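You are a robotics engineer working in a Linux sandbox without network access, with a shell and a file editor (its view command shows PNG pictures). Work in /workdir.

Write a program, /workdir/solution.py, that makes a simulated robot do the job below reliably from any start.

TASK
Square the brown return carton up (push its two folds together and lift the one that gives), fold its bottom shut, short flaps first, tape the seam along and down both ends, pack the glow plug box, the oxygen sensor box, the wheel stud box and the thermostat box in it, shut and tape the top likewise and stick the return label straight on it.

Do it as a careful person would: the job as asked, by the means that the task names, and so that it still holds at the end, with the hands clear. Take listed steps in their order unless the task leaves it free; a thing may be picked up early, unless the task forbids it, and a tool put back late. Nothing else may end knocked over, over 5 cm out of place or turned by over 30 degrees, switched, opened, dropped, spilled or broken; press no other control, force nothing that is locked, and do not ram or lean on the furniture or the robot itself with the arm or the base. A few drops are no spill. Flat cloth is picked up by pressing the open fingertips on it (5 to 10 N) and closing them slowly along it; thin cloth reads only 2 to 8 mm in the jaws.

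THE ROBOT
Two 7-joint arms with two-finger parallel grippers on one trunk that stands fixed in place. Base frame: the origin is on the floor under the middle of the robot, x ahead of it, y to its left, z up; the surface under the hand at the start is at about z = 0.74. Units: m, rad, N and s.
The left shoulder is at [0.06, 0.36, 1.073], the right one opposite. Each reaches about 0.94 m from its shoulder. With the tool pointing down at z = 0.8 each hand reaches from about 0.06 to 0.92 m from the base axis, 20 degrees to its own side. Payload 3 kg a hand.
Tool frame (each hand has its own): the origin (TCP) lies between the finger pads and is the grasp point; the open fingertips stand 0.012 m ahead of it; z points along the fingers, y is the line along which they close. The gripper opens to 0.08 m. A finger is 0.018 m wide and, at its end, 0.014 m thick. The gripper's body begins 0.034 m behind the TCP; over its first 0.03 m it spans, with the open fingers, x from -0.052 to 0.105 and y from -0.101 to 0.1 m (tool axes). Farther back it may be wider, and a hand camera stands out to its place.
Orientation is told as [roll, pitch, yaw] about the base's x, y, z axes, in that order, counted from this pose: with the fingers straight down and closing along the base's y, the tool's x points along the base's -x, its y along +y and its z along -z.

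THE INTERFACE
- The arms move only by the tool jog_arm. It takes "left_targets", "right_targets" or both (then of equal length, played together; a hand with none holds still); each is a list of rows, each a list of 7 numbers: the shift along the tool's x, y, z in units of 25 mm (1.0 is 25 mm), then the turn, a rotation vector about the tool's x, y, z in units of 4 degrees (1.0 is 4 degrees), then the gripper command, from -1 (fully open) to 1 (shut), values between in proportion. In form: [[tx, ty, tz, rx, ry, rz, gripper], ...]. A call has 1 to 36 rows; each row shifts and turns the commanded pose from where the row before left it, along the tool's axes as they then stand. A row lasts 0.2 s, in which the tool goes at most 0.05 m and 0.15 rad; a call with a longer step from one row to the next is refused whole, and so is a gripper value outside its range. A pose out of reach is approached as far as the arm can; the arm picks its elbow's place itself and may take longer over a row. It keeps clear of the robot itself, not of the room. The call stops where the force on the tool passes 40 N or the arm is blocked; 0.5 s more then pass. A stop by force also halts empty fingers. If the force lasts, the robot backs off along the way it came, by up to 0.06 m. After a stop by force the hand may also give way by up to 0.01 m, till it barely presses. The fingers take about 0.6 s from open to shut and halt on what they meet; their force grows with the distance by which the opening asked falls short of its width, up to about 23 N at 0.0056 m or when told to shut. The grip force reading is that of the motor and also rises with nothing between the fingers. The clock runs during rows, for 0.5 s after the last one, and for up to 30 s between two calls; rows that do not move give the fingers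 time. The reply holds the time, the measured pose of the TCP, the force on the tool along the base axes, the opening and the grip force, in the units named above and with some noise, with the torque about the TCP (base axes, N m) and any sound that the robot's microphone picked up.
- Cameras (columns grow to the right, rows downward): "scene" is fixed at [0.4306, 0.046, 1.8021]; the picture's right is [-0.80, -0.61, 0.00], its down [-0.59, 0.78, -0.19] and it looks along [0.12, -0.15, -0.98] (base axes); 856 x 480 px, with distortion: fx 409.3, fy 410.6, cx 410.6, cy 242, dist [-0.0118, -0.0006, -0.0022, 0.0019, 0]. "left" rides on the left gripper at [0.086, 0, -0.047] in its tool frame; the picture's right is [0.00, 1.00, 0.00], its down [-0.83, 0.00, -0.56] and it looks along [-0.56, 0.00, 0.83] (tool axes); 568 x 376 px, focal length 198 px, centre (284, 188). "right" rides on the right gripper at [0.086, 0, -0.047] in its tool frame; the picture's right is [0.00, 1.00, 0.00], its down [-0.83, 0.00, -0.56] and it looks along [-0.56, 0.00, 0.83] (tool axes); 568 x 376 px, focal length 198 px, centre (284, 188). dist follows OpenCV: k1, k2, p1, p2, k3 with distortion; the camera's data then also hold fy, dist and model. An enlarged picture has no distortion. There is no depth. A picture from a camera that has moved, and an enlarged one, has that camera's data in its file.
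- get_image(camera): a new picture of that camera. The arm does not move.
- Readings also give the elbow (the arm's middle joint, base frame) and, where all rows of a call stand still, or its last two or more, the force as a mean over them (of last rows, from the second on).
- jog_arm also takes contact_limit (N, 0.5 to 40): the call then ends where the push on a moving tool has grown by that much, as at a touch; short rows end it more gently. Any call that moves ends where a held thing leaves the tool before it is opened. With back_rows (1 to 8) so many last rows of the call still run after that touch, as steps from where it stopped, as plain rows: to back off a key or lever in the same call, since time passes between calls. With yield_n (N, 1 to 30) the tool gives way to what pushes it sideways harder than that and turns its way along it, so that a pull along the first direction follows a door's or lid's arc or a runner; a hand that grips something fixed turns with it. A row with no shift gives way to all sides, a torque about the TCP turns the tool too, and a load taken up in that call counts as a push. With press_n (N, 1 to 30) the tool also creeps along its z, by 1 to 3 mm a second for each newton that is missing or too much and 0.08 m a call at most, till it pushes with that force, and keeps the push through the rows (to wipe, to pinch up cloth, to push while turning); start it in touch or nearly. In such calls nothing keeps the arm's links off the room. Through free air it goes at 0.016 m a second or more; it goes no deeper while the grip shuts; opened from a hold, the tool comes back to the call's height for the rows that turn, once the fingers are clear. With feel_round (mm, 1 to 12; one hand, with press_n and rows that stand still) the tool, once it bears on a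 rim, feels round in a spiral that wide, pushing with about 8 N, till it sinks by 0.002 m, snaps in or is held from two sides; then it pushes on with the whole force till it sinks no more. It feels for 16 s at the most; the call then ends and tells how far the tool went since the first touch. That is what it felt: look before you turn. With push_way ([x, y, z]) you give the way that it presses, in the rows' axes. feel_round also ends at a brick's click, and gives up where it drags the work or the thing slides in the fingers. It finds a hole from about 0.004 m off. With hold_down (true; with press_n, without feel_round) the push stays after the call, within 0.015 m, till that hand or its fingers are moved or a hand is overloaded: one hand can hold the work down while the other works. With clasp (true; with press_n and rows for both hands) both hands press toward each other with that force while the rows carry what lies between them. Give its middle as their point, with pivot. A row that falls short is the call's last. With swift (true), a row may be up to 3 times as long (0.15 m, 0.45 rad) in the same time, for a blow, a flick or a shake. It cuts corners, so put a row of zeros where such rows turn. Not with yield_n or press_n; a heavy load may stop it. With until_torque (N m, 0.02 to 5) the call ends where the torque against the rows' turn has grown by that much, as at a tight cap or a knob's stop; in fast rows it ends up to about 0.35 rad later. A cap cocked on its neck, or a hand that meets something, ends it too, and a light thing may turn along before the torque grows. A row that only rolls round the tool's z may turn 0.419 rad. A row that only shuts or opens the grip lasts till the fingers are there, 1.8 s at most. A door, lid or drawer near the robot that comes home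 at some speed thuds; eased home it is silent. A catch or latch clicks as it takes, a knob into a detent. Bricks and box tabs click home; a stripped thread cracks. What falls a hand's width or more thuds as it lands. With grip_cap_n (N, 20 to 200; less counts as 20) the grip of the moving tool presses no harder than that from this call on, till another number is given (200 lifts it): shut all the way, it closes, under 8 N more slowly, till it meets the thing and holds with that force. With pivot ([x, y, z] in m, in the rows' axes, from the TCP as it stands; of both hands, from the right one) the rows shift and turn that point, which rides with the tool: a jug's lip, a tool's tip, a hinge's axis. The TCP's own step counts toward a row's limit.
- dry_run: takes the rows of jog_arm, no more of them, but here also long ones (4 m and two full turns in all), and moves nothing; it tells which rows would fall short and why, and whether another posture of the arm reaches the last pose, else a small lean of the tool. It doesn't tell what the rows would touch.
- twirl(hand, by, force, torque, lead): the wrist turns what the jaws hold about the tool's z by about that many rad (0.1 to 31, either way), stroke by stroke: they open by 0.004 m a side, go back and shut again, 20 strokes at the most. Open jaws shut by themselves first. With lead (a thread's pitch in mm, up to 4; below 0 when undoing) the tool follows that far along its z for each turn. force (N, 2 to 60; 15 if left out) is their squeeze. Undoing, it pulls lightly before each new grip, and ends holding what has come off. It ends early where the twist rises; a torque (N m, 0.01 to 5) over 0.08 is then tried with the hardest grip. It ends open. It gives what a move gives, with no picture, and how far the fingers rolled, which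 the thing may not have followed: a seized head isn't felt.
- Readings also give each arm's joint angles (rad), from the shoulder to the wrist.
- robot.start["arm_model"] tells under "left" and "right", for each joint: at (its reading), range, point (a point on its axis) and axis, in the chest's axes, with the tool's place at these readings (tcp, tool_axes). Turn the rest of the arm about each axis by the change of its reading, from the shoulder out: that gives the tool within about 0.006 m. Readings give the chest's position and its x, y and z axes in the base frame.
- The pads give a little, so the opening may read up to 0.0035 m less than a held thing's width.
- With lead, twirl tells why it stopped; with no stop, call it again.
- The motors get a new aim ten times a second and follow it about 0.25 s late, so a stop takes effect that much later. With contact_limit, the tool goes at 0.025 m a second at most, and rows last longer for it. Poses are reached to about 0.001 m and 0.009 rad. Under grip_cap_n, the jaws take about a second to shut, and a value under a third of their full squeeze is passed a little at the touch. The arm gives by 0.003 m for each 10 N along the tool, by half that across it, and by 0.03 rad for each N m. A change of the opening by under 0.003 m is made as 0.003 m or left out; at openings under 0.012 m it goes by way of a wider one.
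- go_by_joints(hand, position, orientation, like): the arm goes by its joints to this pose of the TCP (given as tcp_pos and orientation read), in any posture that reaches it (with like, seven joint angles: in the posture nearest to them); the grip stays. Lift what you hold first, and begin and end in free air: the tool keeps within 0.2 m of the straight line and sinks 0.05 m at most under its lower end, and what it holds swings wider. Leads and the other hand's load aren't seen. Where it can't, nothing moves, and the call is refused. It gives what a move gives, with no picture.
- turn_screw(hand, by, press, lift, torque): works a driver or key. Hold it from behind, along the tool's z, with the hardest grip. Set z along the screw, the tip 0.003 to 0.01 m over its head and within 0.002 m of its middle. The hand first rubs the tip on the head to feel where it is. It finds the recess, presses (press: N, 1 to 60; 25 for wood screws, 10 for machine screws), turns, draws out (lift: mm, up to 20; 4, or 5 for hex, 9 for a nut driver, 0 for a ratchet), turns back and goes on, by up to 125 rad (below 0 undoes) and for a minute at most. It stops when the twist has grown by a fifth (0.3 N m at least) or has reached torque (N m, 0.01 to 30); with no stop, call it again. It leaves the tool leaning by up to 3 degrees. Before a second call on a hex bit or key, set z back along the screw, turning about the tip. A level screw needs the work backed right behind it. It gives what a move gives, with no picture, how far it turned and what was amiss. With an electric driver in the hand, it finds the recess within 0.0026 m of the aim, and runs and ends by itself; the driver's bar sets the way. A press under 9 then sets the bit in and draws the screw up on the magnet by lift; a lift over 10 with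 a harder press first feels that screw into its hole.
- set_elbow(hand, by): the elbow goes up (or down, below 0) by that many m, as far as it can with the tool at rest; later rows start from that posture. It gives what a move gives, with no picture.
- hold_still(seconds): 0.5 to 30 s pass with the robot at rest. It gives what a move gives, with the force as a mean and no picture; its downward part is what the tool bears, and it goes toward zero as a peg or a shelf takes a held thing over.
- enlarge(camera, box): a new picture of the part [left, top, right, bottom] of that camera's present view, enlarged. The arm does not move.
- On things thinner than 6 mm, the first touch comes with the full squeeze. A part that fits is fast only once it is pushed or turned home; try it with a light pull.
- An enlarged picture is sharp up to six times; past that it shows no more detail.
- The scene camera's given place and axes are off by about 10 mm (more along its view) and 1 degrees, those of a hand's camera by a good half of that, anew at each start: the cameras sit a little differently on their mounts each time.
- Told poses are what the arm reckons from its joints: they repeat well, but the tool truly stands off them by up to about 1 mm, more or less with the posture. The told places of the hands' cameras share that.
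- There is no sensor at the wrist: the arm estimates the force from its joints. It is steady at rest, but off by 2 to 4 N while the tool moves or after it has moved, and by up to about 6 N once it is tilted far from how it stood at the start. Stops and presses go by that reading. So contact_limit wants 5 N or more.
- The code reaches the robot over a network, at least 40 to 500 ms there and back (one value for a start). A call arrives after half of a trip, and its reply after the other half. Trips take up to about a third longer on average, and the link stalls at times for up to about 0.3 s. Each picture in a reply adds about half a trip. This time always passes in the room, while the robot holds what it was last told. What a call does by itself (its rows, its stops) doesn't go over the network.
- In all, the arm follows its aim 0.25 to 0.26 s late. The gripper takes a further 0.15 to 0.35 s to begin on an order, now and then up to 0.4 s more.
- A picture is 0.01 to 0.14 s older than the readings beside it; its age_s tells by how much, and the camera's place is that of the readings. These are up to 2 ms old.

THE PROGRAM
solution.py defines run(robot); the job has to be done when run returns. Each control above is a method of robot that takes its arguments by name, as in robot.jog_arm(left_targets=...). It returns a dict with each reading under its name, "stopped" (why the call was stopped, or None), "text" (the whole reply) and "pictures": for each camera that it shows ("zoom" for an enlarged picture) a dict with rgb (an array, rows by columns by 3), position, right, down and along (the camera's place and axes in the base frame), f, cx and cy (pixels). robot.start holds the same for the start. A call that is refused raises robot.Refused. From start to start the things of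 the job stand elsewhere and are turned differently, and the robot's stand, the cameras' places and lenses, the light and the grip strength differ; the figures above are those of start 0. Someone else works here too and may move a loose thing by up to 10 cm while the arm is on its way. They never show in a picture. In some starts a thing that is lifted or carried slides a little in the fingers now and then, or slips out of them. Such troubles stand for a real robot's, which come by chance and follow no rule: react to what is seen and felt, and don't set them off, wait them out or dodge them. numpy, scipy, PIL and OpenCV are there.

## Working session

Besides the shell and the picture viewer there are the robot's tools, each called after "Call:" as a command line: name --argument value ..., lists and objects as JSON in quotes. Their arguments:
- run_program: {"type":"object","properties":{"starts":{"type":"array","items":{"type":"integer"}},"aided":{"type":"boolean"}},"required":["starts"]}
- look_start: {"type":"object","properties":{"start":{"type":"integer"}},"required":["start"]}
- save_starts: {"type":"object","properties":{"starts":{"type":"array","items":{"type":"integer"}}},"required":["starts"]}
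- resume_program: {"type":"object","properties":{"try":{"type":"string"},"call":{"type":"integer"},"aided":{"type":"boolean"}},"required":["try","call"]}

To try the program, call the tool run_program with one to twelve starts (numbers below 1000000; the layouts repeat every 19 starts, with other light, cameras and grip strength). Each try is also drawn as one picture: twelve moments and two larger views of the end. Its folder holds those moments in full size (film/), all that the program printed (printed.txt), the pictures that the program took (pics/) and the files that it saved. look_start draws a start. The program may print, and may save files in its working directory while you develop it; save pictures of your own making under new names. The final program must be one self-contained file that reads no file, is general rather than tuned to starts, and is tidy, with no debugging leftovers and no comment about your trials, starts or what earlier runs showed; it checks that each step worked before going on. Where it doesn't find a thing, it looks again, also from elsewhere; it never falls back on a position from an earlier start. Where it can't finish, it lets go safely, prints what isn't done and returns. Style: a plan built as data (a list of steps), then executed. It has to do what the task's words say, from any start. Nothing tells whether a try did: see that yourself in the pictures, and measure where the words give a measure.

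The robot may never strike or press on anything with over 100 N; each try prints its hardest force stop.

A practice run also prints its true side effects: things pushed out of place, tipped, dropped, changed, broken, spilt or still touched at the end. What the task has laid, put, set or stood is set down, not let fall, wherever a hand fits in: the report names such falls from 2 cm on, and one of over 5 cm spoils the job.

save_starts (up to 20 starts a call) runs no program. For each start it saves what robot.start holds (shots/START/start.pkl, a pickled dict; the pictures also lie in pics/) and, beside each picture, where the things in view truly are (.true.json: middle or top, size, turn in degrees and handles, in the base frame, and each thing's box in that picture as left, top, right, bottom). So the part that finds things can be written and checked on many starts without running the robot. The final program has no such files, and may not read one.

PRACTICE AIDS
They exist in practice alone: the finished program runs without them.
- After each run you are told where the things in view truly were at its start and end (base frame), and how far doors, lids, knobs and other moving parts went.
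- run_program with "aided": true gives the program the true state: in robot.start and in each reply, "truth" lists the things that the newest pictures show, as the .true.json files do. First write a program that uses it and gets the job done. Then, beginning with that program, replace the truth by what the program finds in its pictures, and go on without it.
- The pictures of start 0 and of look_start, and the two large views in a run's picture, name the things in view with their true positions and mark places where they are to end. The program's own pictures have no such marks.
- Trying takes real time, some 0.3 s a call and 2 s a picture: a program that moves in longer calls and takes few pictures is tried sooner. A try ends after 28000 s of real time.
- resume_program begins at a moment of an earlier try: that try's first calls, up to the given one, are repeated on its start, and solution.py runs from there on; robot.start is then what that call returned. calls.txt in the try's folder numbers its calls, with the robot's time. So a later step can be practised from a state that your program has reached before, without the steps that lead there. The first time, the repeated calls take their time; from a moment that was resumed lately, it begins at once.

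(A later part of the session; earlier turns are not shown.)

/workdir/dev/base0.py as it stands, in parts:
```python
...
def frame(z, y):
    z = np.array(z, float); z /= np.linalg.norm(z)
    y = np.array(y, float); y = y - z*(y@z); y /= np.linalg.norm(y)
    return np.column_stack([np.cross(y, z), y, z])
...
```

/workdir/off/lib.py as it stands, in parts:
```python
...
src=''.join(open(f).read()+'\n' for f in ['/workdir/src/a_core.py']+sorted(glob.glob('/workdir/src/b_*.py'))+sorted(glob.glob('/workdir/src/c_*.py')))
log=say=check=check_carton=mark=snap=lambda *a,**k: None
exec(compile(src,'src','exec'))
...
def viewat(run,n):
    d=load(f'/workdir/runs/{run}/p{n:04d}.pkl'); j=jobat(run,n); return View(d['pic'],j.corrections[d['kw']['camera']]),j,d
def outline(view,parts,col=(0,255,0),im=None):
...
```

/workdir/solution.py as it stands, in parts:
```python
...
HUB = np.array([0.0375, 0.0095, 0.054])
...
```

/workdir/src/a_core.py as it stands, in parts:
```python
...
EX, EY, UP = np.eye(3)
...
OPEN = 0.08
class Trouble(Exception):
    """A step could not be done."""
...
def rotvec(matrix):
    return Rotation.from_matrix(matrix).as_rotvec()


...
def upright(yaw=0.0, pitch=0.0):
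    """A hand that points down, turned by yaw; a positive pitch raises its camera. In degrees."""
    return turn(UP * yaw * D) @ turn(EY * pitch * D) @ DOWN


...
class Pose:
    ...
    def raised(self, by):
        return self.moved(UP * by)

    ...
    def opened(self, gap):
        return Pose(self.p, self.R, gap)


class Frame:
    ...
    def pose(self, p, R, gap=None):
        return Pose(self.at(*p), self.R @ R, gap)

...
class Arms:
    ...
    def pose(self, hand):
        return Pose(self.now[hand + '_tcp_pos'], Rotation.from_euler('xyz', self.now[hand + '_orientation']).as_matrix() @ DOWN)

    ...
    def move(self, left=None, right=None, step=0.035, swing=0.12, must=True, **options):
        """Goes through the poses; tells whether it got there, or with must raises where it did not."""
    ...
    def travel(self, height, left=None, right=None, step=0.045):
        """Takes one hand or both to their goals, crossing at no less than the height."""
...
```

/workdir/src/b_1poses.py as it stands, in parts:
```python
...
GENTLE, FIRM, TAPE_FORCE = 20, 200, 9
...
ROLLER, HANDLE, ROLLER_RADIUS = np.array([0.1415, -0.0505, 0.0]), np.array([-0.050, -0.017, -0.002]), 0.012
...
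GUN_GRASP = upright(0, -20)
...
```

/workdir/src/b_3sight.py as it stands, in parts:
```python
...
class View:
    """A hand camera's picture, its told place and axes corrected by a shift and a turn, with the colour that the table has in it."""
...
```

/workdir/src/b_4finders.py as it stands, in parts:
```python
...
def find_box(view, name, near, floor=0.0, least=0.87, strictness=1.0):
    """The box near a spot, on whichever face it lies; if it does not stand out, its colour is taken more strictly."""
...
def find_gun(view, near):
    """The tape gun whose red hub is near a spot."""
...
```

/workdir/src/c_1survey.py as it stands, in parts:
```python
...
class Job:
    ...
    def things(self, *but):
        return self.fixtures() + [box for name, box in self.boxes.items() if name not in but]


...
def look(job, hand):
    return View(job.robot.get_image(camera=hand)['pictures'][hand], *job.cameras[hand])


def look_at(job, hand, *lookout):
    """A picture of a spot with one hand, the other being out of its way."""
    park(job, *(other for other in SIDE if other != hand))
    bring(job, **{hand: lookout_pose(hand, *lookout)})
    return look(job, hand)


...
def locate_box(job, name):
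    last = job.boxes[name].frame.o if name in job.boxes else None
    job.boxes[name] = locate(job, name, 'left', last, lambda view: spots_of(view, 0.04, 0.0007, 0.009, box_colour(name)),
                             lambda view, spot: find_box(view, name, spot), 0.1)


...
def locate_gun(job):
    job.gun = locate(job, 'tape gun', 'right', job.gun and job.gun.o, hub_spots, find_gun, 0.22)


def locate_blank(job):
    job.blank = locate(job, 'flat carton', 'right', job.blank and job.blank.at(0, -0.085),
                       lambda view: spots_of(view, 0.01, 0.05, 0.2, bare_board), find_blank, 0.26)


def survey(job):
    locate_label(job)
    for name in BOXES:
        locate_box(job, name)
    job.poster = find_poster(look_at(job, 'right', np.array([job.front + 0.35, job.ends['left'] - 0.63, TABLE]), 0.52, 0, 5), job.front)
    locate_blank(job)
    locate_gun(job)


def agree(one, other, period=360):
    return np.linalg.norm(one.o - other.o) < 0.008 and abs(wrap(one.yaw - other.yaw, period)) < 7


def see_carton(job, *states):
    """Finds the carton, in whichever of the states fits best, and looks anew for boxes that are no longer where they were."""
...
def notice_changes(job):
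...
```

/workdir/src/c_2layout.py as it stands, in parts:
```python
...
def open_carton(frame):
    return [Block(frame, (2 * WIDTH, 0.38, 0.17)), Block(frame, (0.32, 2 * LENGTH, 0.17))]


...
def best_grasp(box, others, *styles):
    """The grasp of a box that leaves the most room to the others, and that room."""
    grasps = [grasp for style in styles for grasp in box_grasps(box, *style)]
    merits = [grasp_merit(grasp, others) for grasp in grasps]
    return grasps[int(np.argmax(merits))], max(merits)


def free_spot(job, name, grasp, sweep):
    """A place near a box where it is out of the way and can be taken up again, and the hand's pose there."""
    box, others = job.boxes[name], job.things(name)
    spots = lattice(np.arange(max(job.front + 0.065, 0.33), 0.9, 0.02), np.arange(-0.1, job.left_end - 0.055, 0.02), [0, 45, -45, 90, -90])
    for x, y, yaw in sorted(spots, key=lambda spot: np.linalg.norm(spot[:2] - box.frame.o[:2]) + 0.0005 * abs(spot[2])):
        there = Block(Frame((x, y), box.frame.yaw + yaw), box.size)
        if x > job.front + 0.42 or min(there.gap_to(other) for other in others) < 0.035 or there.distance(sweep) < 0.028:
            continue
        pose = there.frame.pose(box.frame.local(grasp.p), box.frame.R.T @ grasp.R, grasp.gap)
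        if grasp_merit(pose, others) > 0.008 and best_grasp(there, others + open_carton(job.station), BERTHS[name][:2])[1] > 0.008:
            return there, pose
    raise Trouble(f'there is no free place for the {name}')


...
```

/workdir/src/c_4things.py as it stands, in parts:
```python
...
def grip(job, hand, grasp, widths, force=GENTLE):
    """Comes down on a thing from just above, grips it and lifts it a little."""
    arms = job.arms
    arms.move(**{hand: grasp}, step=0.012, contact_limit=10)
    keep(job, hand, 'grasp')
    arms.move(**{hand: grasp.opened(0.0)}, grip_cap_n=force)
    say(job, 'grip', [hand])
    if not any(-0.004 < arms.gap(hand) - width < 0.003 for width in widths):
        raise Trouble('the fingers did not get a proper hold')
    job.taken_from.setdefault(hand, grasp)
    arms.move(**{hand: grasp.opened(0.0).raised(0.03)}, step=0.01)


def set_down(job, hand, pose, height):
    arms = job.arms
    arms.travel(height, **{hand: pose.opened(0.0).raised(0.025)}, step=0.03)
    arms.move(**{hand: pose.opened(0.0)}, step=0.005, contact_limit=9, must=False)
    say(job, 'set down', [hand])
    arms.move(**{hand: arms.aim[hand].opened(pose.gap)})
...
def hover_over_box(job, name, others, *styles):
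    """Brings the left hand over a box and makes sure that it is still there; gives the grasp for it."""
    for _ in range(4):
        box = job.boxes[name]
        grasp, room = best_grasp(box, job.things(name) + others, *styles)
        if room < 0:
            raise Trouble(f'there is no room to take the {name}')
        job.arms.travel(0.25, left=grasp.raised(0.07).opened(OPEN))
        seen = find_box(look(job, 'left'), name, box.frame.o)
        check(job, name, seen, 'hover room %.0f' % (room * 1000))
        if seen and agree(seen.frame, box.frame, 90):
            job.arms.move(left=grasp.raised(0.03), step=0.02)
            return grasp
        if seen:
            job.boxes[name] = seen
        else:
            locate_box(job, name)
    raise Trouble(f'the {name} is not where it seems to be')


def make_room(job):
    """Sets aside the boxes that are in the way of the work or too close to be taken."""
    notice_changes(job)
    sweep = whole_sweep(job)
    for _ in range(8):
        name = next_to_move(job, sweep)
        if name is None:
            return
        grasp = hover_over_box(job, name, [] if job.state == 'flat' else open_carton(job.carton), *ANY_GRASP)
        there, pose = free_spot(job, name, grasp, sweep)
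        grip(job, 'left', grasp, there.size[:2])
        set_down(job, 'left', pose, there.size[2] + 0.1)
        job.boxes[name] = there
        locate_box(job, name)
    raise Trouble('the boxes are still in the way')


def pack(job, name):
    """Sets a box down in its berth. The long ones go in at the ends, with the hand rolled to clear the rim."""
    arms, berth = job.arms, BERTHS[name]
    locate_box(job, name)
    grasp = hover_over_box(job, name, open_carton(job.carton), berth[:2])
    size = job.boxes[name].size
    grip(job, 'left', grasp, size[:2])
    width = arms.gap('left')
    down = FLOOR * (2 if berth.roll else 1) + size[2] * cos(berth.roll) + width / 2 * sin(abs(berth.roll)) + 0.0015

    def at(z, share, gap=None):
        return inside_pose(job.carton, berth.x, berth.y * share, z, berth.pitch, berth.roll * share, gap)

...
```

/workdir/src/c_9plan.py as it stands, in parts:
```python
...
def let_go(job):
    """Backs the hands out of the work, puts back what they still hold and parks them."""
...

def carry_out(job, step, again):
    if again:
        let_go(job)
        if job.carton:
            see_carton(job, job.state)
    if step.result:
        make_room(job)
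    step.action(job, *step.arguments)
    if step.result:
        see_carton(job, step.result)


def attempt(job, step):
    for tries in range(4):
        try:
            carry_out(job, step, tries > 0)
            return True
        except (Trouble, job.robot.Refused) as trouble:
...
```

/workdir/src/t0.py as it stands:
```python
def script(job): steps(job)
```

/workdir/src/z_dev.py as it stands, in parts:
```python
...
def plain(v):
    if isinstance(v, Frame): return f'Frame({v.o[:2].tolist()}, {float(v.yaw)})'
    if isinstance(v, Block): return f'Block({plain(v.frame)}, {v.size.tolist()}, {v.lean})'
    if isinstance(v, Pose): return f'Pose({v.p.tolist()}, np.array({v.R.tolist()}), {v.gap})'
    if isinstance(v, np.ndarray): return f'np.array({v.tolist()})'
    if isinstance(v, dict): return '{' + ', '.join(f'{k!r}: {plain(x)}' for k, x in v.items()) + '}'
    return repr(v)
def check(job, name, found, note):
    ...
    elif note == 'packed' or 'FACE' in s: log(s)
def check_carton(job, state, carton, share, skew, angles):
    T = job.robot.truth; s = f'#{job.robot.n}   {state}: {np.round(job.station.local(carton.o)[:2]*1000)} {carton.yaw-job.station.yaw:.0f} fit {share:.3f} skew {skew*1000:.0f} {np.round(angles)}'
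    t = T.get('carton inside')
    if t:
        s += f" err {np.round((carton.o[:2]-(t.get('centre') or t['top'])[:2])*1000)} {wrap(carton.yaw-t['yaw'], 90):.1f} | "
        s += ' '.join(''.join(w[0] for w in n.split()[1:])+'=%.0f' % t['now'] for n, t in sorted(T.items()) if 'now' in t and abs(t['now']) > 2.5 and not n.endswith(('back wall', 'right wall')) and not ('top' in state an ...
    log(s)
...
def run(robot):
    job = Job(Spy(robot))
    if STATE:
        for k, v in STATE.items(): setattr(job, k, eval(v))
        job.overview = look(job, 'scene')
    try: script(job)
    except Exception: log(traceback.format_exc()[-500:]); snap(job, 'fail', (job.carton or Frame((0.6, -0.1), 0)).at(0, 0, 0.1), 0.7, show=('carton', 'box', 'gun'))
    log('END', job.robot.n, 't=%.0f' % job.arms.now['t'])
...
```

```bash
cd /workdir/src && python3 - <<'E'
import re
def sub(f,a,b,n=1):
    s=open(f).read(); assert a in s,(f,a); open(f,'w').write(s.replace(a,b,n))
sub('c_2layout.py','job.left_end',"job.ends['left']")
sub('c_4things.py',"    notice_changes(job)\n    sweep","    sweep")
sub('c_4things.py',"""    for _ in range(4):
        box = job.boxes[name]
        grasp, room = best_grasp(box, job.things(name) + others, *styles)
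        if room < 0:
            raise Trouble(f'there is no room to take the {name}')
        job.arms.travel(0.25, left=grasp.raised(0.07).opened(OPEN))
        seen = find_box(look(job, 'left'), name, box.frame.o)
        check(job, name, seen, 'hover room %.0f' % (room * 1000))
        if seen and agree(seen.frame, box.frame, 90):
            job.arms.move(left=grasp.raised(0.03), step=0.02)
            return grasp
        if seen:
            job.boxes[name] = seen
        else:
            locate_box(job, name)
""","""    arms, seen = job.arms, None
    for _ in range(5):
        grasp, room = best_grasp(job.boxes[name], job.things(name) + others, *styles)
        if room < 0:
            raise Trouble(f'there is no room to take the {name}')
        above = grasp.raised(0.07).opened(OPEN)
        if seen and np.linalg.norm(above.p - arms.aim['left'].p) < 0.01 and np.linalg.norm(rotvec(above.R.T @ arms.aim['left'].R)) < 8 * D:
            arms.move(left=grasp.raised(0.03), step=0.02)
            return grasp
        arms.travel(0.25, left=above)
        seen = find_box(look(job, 'left'), name, job.boxes[name].frame.o)
        check(job, name, seen, 'hover room %.0f' % (room * 1000))
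        if seen:
            job.boxes[name] = seen
        else:
            locate_box(job, name)
""")
sub('c_4things.py',"    locate_box(job, name)\n    grasp = hover_over_box(job, name, open_carton(job.carton), berth[:2])","    grasp = hover_over_box(job, name, open_carton(job.carton), berth[:2])")
sub('c_4things.py',"""    arms = job.arms
    locate_gun(job)
    for _ in range(4):
        arms.travel(0.25, right=job.gun.pose([-0.01, -0.01, 0.17], upright(0, 20), OPEN))
        seen = find_gun(look(job, 'right'), job.gun.at(*HUB))
        check(job, 'tape gun', seen, 'hover')
        if seen and agree(seen, job.gun):
            grasp = job.gun.pose(HANDLE + UP * 0.029, GUN_GRASP, 0.056)
            arms.move(right=[grasp.raised(0.08), grasp.raised(0.035)])
            return grip(job, 'right', grasp, [0.023], FIRM)
        if seen:
            job.gun = seen
        else:
            locate_gun(job)
    raise Trouble('the tape gun is not where it seems to be')
""","""    for _ in range(4):
        seen = find_gun(look_at(job, 'right', job.gun.at(-0.02, 0), 0.25, job.gun.yaw), job.gun.at(*HUB))
        check(job, 'tape gun', seen, 'hover')
        if seen and agree(seen, job.gun):
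            grasp = seen.pose(HANDLE + UP * 0.029, GUN_GRASP, 0.056)
            job.arms.move(right=[grasp.raised(0.08), grasp.raised(0.035)])
            return grip(job, 'right', grasp, [0.023], FIRM)
        locate_gun(job)
    raise Trouble('the tape gun is not where it seems to be')
""")
sub('z_dev.py',"def check_carton(job, state, carton, share, skew, angles):","def check_carton(job, state, carton, share, skew, angles, others):")
sub('z_dev.py',"skew {skew*1000:.0f} {np.round(angles)}'","{list(map(float, others.values()))} skew {skew*1000:.0f} {np.round(angles)}'")
sub('z_dev.py',"        job.overview = look(job, 'scene')\n","")
sub('z_dev.py',"    if isinstance(v, dict):","    if isinstance(v, tuple): return '(' + ''.join(plain(x) + ', ' for x in v) + ')'\n    if isinstance(v, np.floating): return repr(float(v))\n    if isinstance(v, dict):")
sub('c_9plan.py',"""def carry_out(job, step, again):
    if again:
        let_go(job)
        if job.carton:
            see_carton(job, job.state)
    if step.result:
        make_room(job)
    step.action(job, *step.arguments)
    if step.result:
        see_carton(job, step.result)


def attempt(job, step):
    for tries in range(4):
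        try:
            carry_out(job, step, tries > 0)
""","""def carry_out(job, step, before, again):
    if again:
        let_go(job)
    if not step.result:
        return step.action(job)
    if again and before == 'flat':
        locate_blank(job)
    elif again:
        see_carton(job, before, step.result)
    make_room(job)
    if job.state == before or step.action in (tape, fold_short_flaps):
        step.action(job, *step.arguments)
        see_carton(job, *({before, step.result} - {'flat'}))
    if job.state != step.result:
        raise Trouble('the carton is as it was')


def attempt(job, step):
    before = job.state
    for tries in range(5):
        try:
            carry_out(job, step, before, tries > 0)
""")
s=open('../off/lib.py').read().replace("View(d['pic'],j.corrections[d['kw']['camera']])","View(d['pic'],*j.cameras[d['kw']['camera']])").replace("log=say=","keep=log=say=")
open('../off/lib.py','w').write(s)
E
./B t0.py; cat > /workdir/dev/sub.py <<'E'
def sub(f,a,b,n=1):
    f='/workdir/src/'+f; s=open(f).read(); assert a in s,(f,a[:80]); open(f,'w').write(s.replace(a,b,n))
def func(f,name,new):
    """replace top-level def"""
    import re
    f='/workdir/src/'+f; s=open(f).read(); m=re.search(r'^def '+name+r'\(.*?(?=^\S|\Z)',s,re.S|re.M); assert m,name
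    open(f,'w').write(s[:m.start()]+(new.strip('\n')+'\n\n\n' if new else '')+s[m.end():])
E
```

```text
(no output)
```

Call:
run_program --starts '[61,68,69,70,71,72]' --aided true

```text
start 61: the program ran to its end; ended at 1673 s after 902 calls; force stops 1, the hardest at 40 N; side effects: none; picture: runs/088_start61/film.png
truly, at the start (base frame, m): glow plug box middle [0.521, 0.25, 0.754], turned -32.0 degrees; brown return carton inside top [0.507, -0.266, 0.828], turned -87.0 degrees; oxygen sensor box middle [0.6, 0.103, 0.762], turned 95.0 degrees; wheel stud box middle [0.697, 0.169, 0.76], turned 36.0 degrees; thermostat box middle [0.586, -0.064, 0.765], turned -24.0 degrees; return label middle [0.722, 0.003, 0.815], turned -74.0 degrees; brown return carton left wall middle [0.55, -0.229, 0.749], turned to 2.0 degrees (shut 90.0, open 0.0); brown return carton back wall middle [0.56, -0.433, 0.752], turned to 178.0 degrees (shut 90.0, open 0.0); brown return carton left top flap middle [0.64, -0.224, 0.749], turned to 0.0 degrees (shut 90.0, open 0.0); brown return carton left bottom flap middle [0.46, -0.233, 0.749], turned to 0.0 degrees (shut 90.0, open 0.0); brown return carton front top flap middle [0.645, -0.259, 0.742], turned to 0.0 degrees (shut 90.0, open 0.0); brown return carton front bottom flap middle [0.458, -0.268, 0.742], turned to 0.0 degrees (shut 90.0, open 0.0); brown return carton back top flap middle [0.653, -0.429, 0.752], turned to 0.0 degrees (shut 90.0, open 0.0); brown return carton back bottom flap middle [0.466, -0.438, 0.752], turned to 0.0 degrees (shut 90.0, open 0.0); brown return carton right wall middle [0.561, -0.469, 0.745], turned to 2.0 degrees (shut 90.0, open 0.0); brown return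 carton right top flap middle [0.651, -0.464, 0.745], turned to -0.0 degrees (shut 90.0, open 0.0)
truly, at the end (base frame, m): brown return carton middle [0.684, -0.187, 0.792], turned -84.0 degrees; glow plug box middle [0.583, -0.122, 0.761], turned -175.0 degrees; brown return carton inside top [0.597, -0.196, 0.748], turned -84.0 degrees; oxygen sensor box middle [0.596, -0.282, 0.77], turned 5.0 degrees; wheel stud box middle [0.569, -0.196, 0.763], turned -85.0 degrees; thermostat box middle [0.639, -0.19, 0.768], turned 5.0 degrees; return label middle [0.722, 0.003, 0.815], turned -74.0 degrees
truly, parts that move: brown return carton left wall turns from 90 (shut) to 0 (open) degrees: 2 at the start, 2 to 134.6 on the way, 87.7 at the end; brown return carton back wall turns from 90 (shut) to 0 (open) degrees: 178 at the start, 45.4 to 178 on the way, 92.3 at the end; brown return carton left top flap turns from 90 (shut) to 0 (open) degrees: 0 at the start, -84.2 to 106 on the way, 89.9 at the end; brown return carton left bottom flap turns from 90 (shut) to 0 (open) degrees: 0 at the start, -0.7 to 150.8 on the way, 89.7 at the end; brown return carton front top flap turns from 90 (shut) to 0 (open) degrees: 0 at the start, -76.9 to 90.3 on the way, 90.2 at the end; brown return carton front bottom flap turns from 90 (shut) to 0 (open) degrees: 0 at the start, 0 to 90.3 on the way, 90 at the end; brown return carton back top flap turns from 90 (shut) to 0 (open) degrees: 0 at the start, -96.8 to 90.3 on the way, 90.2 at the end; brown return carton back bottom flap turns from 90 (shut) to 0 (open) degrees: 0 at the start, 0 to 90.3 on the way, 90 at the end
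fold the short bottom flaps: the carton is as it was
fold the long top flaps: a move was cut short: stopped in row 9 (left hand): the force on the tool passed its limit at 40 N (the readings are from after the stop); the commanded pose is now the measured one
tape the top: a move was cut short: left hand out of reach, approached as far as the arm can: row 5 (row 5: the arm would meet the other arm; short by 0.031 m and 0.0 rad)
tape the top: a move was cut short: stopped in row 4 (right hand): the held thing left the tool; the commanded pose is now the measured one
tape the top: a move was cut short: left hand out of reach, approached as far as the arm can: row 5 (row 5: the arm would meet the other arm; short by 0.018 m and 0.0 rad)
tape the top: a move was cut short: left hand out of reach, approached as far as the arm can: row 5 (row 5: the arm would meet the other arm; short by 0.009 m and 0.0 rad)
tape the top: a move was cut short: left hand out of reach, approached as far as the arm can: row 5 (row 5: the arm would meet the other arm; short by 0.021 m and 0.0 rad)

start 68: the program ran to its end; ended at 471 s after 349 calls; force stops 0; side effects: none; picture: runs/088_start68/film.png
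truly, at the start (base frame, m): glow plug box middle [0.549, 0.073, 0.754], turned 160.0 degrees; brown return carton inside top [0.404, -0.129, 0.828], turned -76.0 degrees; oxygen sensor box middle [0.541, 0.168, 0.762], turned 164.0 degrees; wheel stud box middle [0.408, 0.153, 0.76], turned 14.0 degrees; thermostat box middle [0.533, 0.304, 0.765], turned -162.0 degrees; return label middle [0.689, 0.082, 0.815], turned -118.0 degrees; brown return carton back top flap middle [0.579, -0.261, 0.752], turned to 0.0 degrees (shut 90.0, open 0.0); brown return carton back wall middle [0.488, -0.284, 0.752], turned to 178.0 degrees (shut 90.0, open 0.0); brown return carton front top flap middle [0.539, -0.096, 0.742], turned to 0.0 degrees (shut 90.0, open 0.0); label feeder middle [0.712, 0.069, 0.777], turned -118.0 degrees; brown return carton back bottom flap middle [0.397, -0.306, 0.752], turned to 0.0 degrees (shut 90.0, open 0.0); brown return carton left top flap middle [0.527, -0.063, 0.749], turned to 0.0 degrees (shut 90.0, open 0.0); red tape gun middle [0.633, -0.507, 0.769], turned 32.0 degrees; brown return carton left wall middle [0.439, -0.085, 0.749], turned to 2.0 degrees (shut 90.0, open 0.0); brown return carton front bottom flap middle [0.356, -0.141, 0.742], turned to 0.0 degrees (shut 90.0, open 0.0); brown return carton left bottom flap middle [0.352, -0.106, 0.749], turned to 0.0 degrees (shut 90.0, open 0.0)
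truly, at the end (base frame, m): brown return carton middle [0.445, -0.245, 0.876], turned -81.0 degrees; glow plug box middle [0.549, 0.073, 0.754], turned 160.0 degrees; brown return carton inside top [0.53, -0.231, 0.921], turned -81.0 degrees; oxygen sensor box middle [0.541, 0.168, 0.762], turned 164.0 degrees; wheel stud box middle [0.408, 0.153, 0.76], turned 14.0 degrees; thermostat box middle [0.533, 0.304, 0.765], turned -162.0 degrees; return label middle [0.689, 0.082, 0.815], turned -118.0 degrees; brown return carton right bottom flap middle [0.545, -0.312, 0.924], turned to 88.9 degrees (shut 90.0, open 0.0); brown return carton right wall middle [0.55, -0.355, 0.876], turned to 87.7 degrees (shut 90.0, open 0.0); brown return carton front bottom flap middle [0.479, -0.239, 0.953], turned to 52.8 degrees (shut 90.0, open 0.0); red tape gun middle [0.572, -0.61, 0.789], turned 101.0 degrees; brown return carton right top flap middle [0.549, -0.35, 0.787], turned to 6.1 degrees (shut 90.0, open 0.0); brown return carton back bottom flap middle [0.584, -0.229, 0.954], turned to 52.1 degrees (shut 90.0, open 0.0); brown return carton front top flap middle [0.445, -0.245, 0.783], turned to 0.5 degrees (shut 90.0, open 0.0)
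truly, parts that move: brown return carton back top flap turns from 90 (shut) to 0 (open) degrees: 0 at the start, 0 to 1.6 on the way, 1.4 at the end; brown return carton back wall turns from 90 (shut) to 0 (open) degrees: 178 at the start, 45.7 to 178 on the way, 92.3 at the end; brown return carton front top flap turns from 90 (shut) to 0 (open) degrees: 0 at the start, 0 to 0.9 on the way, 0.5 at the end; brown return carton back bottom flap turns from 90 (shut) to 0 (open) degrees: 0 at the start, 0 to 90.3 on the way, 52.1 at the end; brown return carton left top flap turns from 90 (shut) to 0 (open) degrees: 0 at the start, 0 to 0 on the way, -0 at the end; brown return carton left wall turns from 90 (shut) to 0 (open) degrees: 2 at the start, 2 to 134.3 on the way, 87.7 at the end; brown return carton front bottom flap turns from 90 (shut) to 0 (open) degrees: 0 at the start, 0 to 90.3 on the way, 52.8 at the end; brown return carton left bottom flap turns from 90 (shut) to 0 (open) degrees: 0 at the start, -1.3 to 147 on the way, 89.1 at the end
tape the bottom: a move was cut short: stopped in row 6 (right hand): the held thing left the tool; the commanded pose is now the measured one
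tape the bottom: the tape gun is nowhere to be seen
tape the bottom: the tape gun is nowhere to be seen
tape the bottom: the tape gun is nowhere to be seen
tape the bottom: the tape gun is nowhere to be seen

start 69: the program ran to its end; ended at 1147 s after 571 calls; force stops 5, the hardest at 55 N; side effects: none; picture: runs/088_start69/film.png
truly, at the start (base frame, m): brown return carton middle [0.596, -0.26, 0.742], turned -98.0 degrees; glow plug box middle [0.579, 0.056, 0.754], turned -21.0 degrees; brown return carton inside top [0.552, -0.253, 0.828], turned -98.0 degrees; oxygen sensor box middle [0.533, 0.187, 0.762], turned 28.0 degrees; wheel stud box middle [0.679, -0.04, 0.76], turned 98.0 degrees; thermostat box middle [0.667, 0.234, 0.765], turned -20.0 degrees; return label middle [0.792, 0.004, 0.815], turned -116.0 degrees; brown return carton back wall middle [0.571, -0.428, 0.752], turned to 178.0 degrees (shut 90.0, open 0.0); brown return carton back bottom flap middle [0.479, -0.414, 0.752], turned to 0.0 degrees (shut 90.0, open 0.0); label feeder middle [0.815, -0.007, 0.777], turned -116.0 degrees; brown return carton back top flap middle [0.664, -0.442, 0.752], turned to 0.0 degrees (shut 90.0, open 0.0); brown return carton front bottom flap middle [0.503, -0.246, 0.742], turned to 0.0 degrees (shut 90.0, open 0.0); brown return carton left wall middle [0.601, -0.225, 0.749], turned to 2.0 degrees (shut 90.0, open 0.0); brown return carton left bottom flap middle [0.512, -0.212, 0.749], turned to 0.0 degrees (shut 90.0, open 0.0); brown return carton front top flap middle [0.689, -0.274, 0.742], turned to 0.0 degrees (shut 90.0, open 0.0); brown return carton left top flap middle [0.69, -0.238, 0.749], turned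 to 0.0 degrees (shut 90.0, open 0.0)
truly, at the end (base frame, m): brown return carton middle [0.616, -0.204, 0.792], turned -87.0 degrees; glow plug box middle [0.528, -0.136, 0.761], turned 178.0 degrees; brown return carton inside top [0.53, -0.208, 0.748], turned -87.0 degrees; oxygen sensor box middle [0.523, -0.282, 0.77], turned 3.0 degrees; wheel stud box middle [0.499, -0.207, 0.765], turned 5.0 degrees; thermostat box middle [0.568, -0.204, 0.769], turned -177.0 degrees; return label middle [0.792, 0.004, 0.815], turned -116.0 degrees; brown return carton right top flap middle [0.533, -0.296, 0.863], turned to 56.5 degrees (shut 90.0, open 0.0); brown return carton back top flap middle [0.408, -0.218, 0.869], turned to -53.2 degrees (shut 90.0, open 0.0); brown return carton right wall middle [0.536, -0.332, 0.792], turned to 88.6 degrees (shut 90.0, open 0.0)
truly, parts that move: brown return carton back wall turns from 90 (shut) to 0 (open) degrees: 178 at the start, 45.4 to 178 on the way, 91.4 at the end; brown return carton back bottom flap turns from 90 (shut) to 0 (open) degrees: 0 at the start, 0 to 90.3 on the way, 90 at the end; brown return carton back top flap turns from 90 (shut) to 0 (open) degrees: 0 at the start, -95.3 to 2.1 on the way, -53.2 at the end; brown return carton front bottom flap turns from 90 (shut) to 0 (open) degrees: 0 at the start, 0 to 90.3 on the way, 90 at the end; brown return carton left wall turns from 90 (shut) to 0 (open) degrees: 2 at the start, 2 to 134.6 on the way, 88.6 at the end; brown return carton left bottom flap turns from 90 (shut) to 0 (open) degrees: 0 at the start, -0.9 to 147.9 on the way, 89.7 at the end; brown return carton front top flap turns from 90 (shut) to 0 (open) degrees: 0 at the start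, -75 to 7.7 on the way, -5.6 at the end; brown return carton left top flap turns from 90 (shut) to 0 (open) degrees: 0 at the start, -83.9 to 103.6 on the way, 56.9 at the end
fold the long top flaps: a move was cut short: stopped in row 20 (right hand): the force on the tool passed its limit at 55 N (the readings are from after the stop); the commanded pose is now the measured one
fold the long top flaps: a move was cut short: stopped in row 9 (left hand): the force on the tool passed its limit at 43 N (the readings are from after the stop); the commanded pose is now the measured one
fold the long top flaps: a move was cut short: stopped in row 9 (left hand): the force on the tool passed its limit at 43 N (the readings are from after the stop); the commanded pose is now the measured one
fold the long top flaps: a move was cut short: stopped in row 9 (left hand): the force on the tool passed its limit at 44 N (the readings are from after the stop); the commanded pose is now the measured one
fold the long top flaps: a move was cut short: stopped in row 8 (left hand): the force on the tool passed its limit at 46 N (the readings are from after the stop); the commanded pose is now the measured one

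start 70: the program ran to its end; ended at 1130 s after 711 calls; force stops 0; side effects: none; picture: runs/088_start70/film.png
truly, at the start (base frame, m): brown return carton middle [0.702, -0.158, 0.742], turned -113.0 degrees; glow plug box middle [0.691, 0.306, 0.754], turned -58.0 degrees; brown return carton inside top [0.66, -0.141, 0.828], turned -113.0 degrees; oxygen sensor box middle [0.644, 0.052, 0.762], turned 179.0 degrees; wheel stud box middle [0.585, 0.16, 0.76], turned -109.0 degrees; thermostat box middle [0.715, 0.186, 0.765], turned -84.0 degrees; return label middle [0.851, 0.106, 0.815], turned -86.0 degrees; brown return carton back wall middle [0.636, -0.315, 0.752], turned to 178.0 degrees (shut 90.0, open 0.0); brown return carton back bottom flap middle [0.55, -0.279, 0.752], turned to 0.0 degrees (shut 90.0, open 0.0); brown return carton back top flap middle [0.723, -0.351, 0.752], turned to 0.0 degrees (shut 90.0, open 0.0); brown return carton front bottom flap middle [0.615, -0.122, 0.742], turned to 0.0 degrees (shut 90.0, open 0.0); brown return carton left wall middle [0.715, -0.126, 0.749], turned to 2.0 degrees (shut 90.0, open 0.0); brown return carton front top flap middle [0.788, -0.194, 0.742], turned to 0.0 degrees (shut 90.0, open 0.0); brown return carton left bottom flap middle [0.632, -0.091, 0.749], turned to 0.0 degrees (shut 90.0, open 0.0); brown return carton left top flap middle [0.798, -0.16, 0.749], turned to 0.0 degrees (shut 90.0, open 0.0); red tape gun middle [0.697, -0.565, 0.769], turned -17.0 degrees
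truly, at the end (base frame, m): brown return carton middle [0.706, -0.151, 0.792], turned -86.0 degrees; glow plug box middle [0.616, -0.089, 0.761], turned -176.0 degrees; brown return carton inside top [0.62, -0.157, 0.748], turned -86.0 degrees; oxygen sensor box middle [0.62, -0.242, 0.77], turned -175.0 degrees; wheel stud box middle [0.578, 0.241, 0.76], turned -109.0 degrees; thermostat box middle [0.715, 0.186, 0.765], turned -84.0 degrees; return label middle [0.851, 0.106, 0.815], turned -86.0 degrees
truly, parts that move: brown return carton back wall turns from 90 (shut) to 0 (open) degrees: 178 at the start, 46 to 178 on the way, 92.2 at the end; brown return carton back bottom flap turns from 90 (shut) to 0 (open) degrees: 0 at the start, 0 to 90.3 on the way, 90.2 at the end; brown return carton back top flap turns from 90 (shut) to 0 (open) degrees: 0 at the start, -96.2 to 3.4 on the way, -53.3 at the end; brown return carton front bottom flap turns from 90 (shut) to 0 (open) degrees: 0 at the start, 0 to 90.3 on the way, 90.2 at the end; brown return carton left wall turns from 90 (shut) to 0 (open) degrees: 2 at the start, 2 to 134 on the way, 87.8 at the end; brown return carton front top flap turns from 90 (shut) to 0 (open) degrees: 0 at the start, -76.6 to 1 on the way, -42.2 at the end; brown return carton left bottom flap turns from 90 (shut) to 0 (open) degrees: 0 at the start, -1.2 to 148.8 on the way, 89.9 at the end; brown return carton left top flap turns from 90 (shut) to 0 (open) degrees: 0 at the start, -82.2 to 0 on the way, -44.6 at the end
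fold the short bottom flaps: the carton is as it was
tape the bottom: a move was cut short: right hand out of reach, approached as far as the arm can: row 6 (row 6: the arm would meet the other arm; short by 0.005 m and 0.0 rad)
tape the bottom: a move was cut short: right hand out of reach, approached as far as the arm can: row 4 (row 4: the arm would meet the other arm; short by 0.004 m and 0.0 rad)
pack the oxygen sensor box: the oxygen sensor box does not show in the carton
pack the oxygen sensor box: the oxygen sensor box is nowhere to be seen
pack the oxygen sensor box: the oxygen sensor box is nowhere to be seen
pack the oxygen sensor box: the oxygen sensor box is nowhere to be seen
pack the oxygen sensor box: the oxygen sensor box is nowhere to be seen

start 71: the program ran to its end; ended at 161 s after 135 calls; force stops 0; side effects: none; picture: runs/088_start71/film.png
truly, at the start (base frame, m): brown return carton middle [0.567, -0.111, 0.742], turned -81.0 degrees; glow plug box middle [0.603, 0.12, 0.754], turned -102.0 degrees; brown return carton inside top [0.523, -0.118, 0.828], turned -81.0 degrees; oxygen sensor box middle [0.524, 0.293, 0.762], turned -149.0 degrees; wheel stud box middle [0.646, 0.28, 0.76], turned -98.0 degrees; thermostat box middle [0.512, 0.183, 0.765], turned 178.0 degrees; return label middle [0.737, 0.144, 0.815], turned -100.0 degrees; label feeder middle [0.763, 0.139, 0.777], turned -100.0 degrees; brown return carton back wall middle [0.594, -0.279, 0.752], turned to 178.0 degrees (shut 90.0, open 0.0); brown return carton left wall middle [0.562, -0.077, 0.749], turned to 2.0 degrees (shut 90.0, open 0.0); brown return carton back top flap middle [0.687, -0.264, 0.752], turned to 0.0 degrees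 (shut 90.0, open 0.0); brown return carton front top flap middle [0.66, -0.097, 0.742], turned to 0.0 degrees (shut 90.0, open 0.0); brown return carton back bottom flap middle [0.501, -0.294, 0.752], turned to 0.0 degrees (shut 90.0, open 0.0); brown return carton left top flap middle [0.651, -0.062, 0.749], turned to 0.0 degrees (shut 90.0, open 0.0); brown return carton front bottom flap middle [0.475, -0.126, 0.742], turned to 0.0 degrees (shut 90.0, open 0.0); brown return carton left bottom flap middle [0.473, -0.091, 0.749], turned to 0.0 degrees (shut 90.0, open 0.0)
truly, at the end (base frame, m): brown return carton middle [0.567, -0.111, 0.742], turned -81.0 degrees; glow plug box middle [0.603, 0.12, 0.754], turned -102.0 degrees; brown return carton inside top [0.523, -0.118, 0.828], turned -81.0 degrees; oxygen sensor box middle [0.524, 0.293, 0.762], turned -149.0 degrees; wheel stud box middle [0.646, 0.28, 0.76], turned -98.0 degrees; thermostat box middle [0.465, 0.38, 0.765], turned 178.0 degrees; return label middle [0.737, 0.144, 0.815], turned -100.0 degrees
truly, parts that move: brown return carton back wall turns from 90 (shut) to 0 (open) degrees: 178 at the start, 178 to 178 on the way, 178 at the end; brown return carton left wall turns from 90 (shut) to 0 (open) degrees: 2 at the start, 2 to 2 on the way, 2 at the end; brown return carton back top flap turns from 90 (shut) to 0 (open) degrees: 0 at the start, 0 to 0 on the way, 0 at the end; brown return carton front top flap turns from 90 (shut) to 0 (open) degrees: 0 at the start, 0 to 0 on the way, 0 at the end; brown return carton back bottom flap turns from 90 (shut) to 0 (open) degrees: 0 at the start, 0 to 0 on the way, 0 at the end; brown return carton left top flap turns from 90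 (shut) to 0 (open) degrees: 0 at the start, 0 to 0 on the way, 0 at the end; brown return carton front bottom flap turns from 90 (shut) to 0 (open) degrees: 0 at the start, 0 to 0 on the way, 0 at the end; brown return carton left bottom flap turns from 90 (shut) to 0 (open) degrees: 0 at the start, 0 to 0 on the way, 0 at the end
square the carton up: there is no room to take the glow plug box
square the carton up: there is no room to take the glow plug box
square the carton up: there is no room to take the glow plug box
square the carton up: there is no room to take the glow plug box
square the carton up: there is no room to take the glow plug box

start 72: the program ran to its end; ended at 282 s after 203 calls; force stops 0; side effects: none; picture: runs/088_start72/film.png
truly, at the start (base frame, m): brown return carton middle [0.564, -0.284, 0.742], turned -77.0 degrees; glow plug box middle [0.519, -0.041, 0.754], turned -88.0 degrees; brown return carton inside top [0.52, -0.294, 0.828], turned -77.0 degrees; oxygen sensor box middle [0.62, -0.094, 0.762], turned -2.0 degrees; wheel stud box middle [0.536, 0.118, 0.76], turned -141.0 degrees; thermostat box middle [0.668, -0.003, 0.765], turned 104.0 degrees; return label middle [0.783, 0.011, 0.815], turned -99.0 degrees; label feeder middle [0.808, 0.007, 0.777], turned -99.0 degrees; brown return carton back bottom flap middle [0.512, -0.471, 0.752], turned to 0.0 degrees (shut 90.0, open 0.0); brown return carton front bottom flap middle [0.472, -0.306, 0.742], turned to 0.0 degrees (shut 90.0, open 0.0); brown return carton left bottom flap middle [0.468, -0.271, 0.749], turned to 0.0 degrees (shut 90.0, open 0.0); brown return carton back wall middle [0.603, -0.449, 0.752], turned to 178.0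 degrees (shut 90.0, open 0.0); brown return carton left wall middle [0.555, -0.25, 0.749], turned to 2.0 degrees (shut 90.0, open 0.0); brown return carton left top flap middle [0.643, -0.229, 0.749], turned to 0.0 degrees (shut 90.0, open 0.0); brown return carton back top flap middle [0.694, -0.428, 0.752], turned to 0.0 degrees (shut 90.0, open 0.0); brown return carton front top flap middle [0.655, -0.262, 0.742], turned to 0.0 degrees (shut 90.0, open 0.0)
truly, at the end (base frame, m): brown return carton middle [0.564, -0.284, 0.742], turned -77.0 degrees; glow plug box middle [0.751, 0.201, 0.754], turned -88.0 degrees; brown return carton inside top [0.52, -0.294, 0.828], turned -77.0 degrees; oxygen sensor box middle [0.62, -0.094, 0.762], turned -2.0 degrees; wheel stud box middle [0.531, 0.201, 0.76], turned -141.0 degrees; thermostat box middle [0.669, 0.121, 0.765], turned 105.0 degrees; return label middle [0.783, 0.011, 0.815], turned -99.0 degrees; brown return carton back bottom flap middle [0.512, -0.471, 0.752], turned to 0.0 degrees (shut 90.0, open 0.0)
truly, parts that move: brown return carton back bottom flap turns from 90 (shut) to 0 (open) degrees: 0 at the start, 0 to 0 on the way, 0 at the end; brown return carton front bottom flap turns from 90 (shut) to 0 (open) degrees: 0 at the start, 0 to 0 on the way, 0 at the end; brown return carton left bottom flap turns from 90 (shut) to 0 (open) degrees: 0 at the start, 0 to 0 on the way, 0 at the end; brown return carton back wall turns from 90 (shut) to 0 (open) degrees: 178 at the start, 178 to 178 on the way, 178 at the end; brown return carton left wall turns from 90 (shut) to 0 (open) degrees: 2 at the start, 2 to 2 on the way, 2 at the end; brown return carton left top flap turns from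 90 (shut) to 0 (open) degrees: 0 at the start, 0 to 0 on the way, 0 at the end; brown return carton back top flap turns from 90 (shut) to 0 (open) degrees: 0 at the start, 0 to 0 on the way, 0 at the end; brown return carton front top flap turns from 90 (shut) to 0 (open) degrees: 0 at the start, 0 to 0 on the way, 0 at the end
square the carton up: there is no free place for the oxygen sensor box
square the carton up: there is no free place for the oxygen sensor box
square the carton up: there is no free place for the oxygen sensor box
square the carton up: there is no free place for the oxygen sensor box
square the carton up: there is no free place for the oxygen sensor box
```

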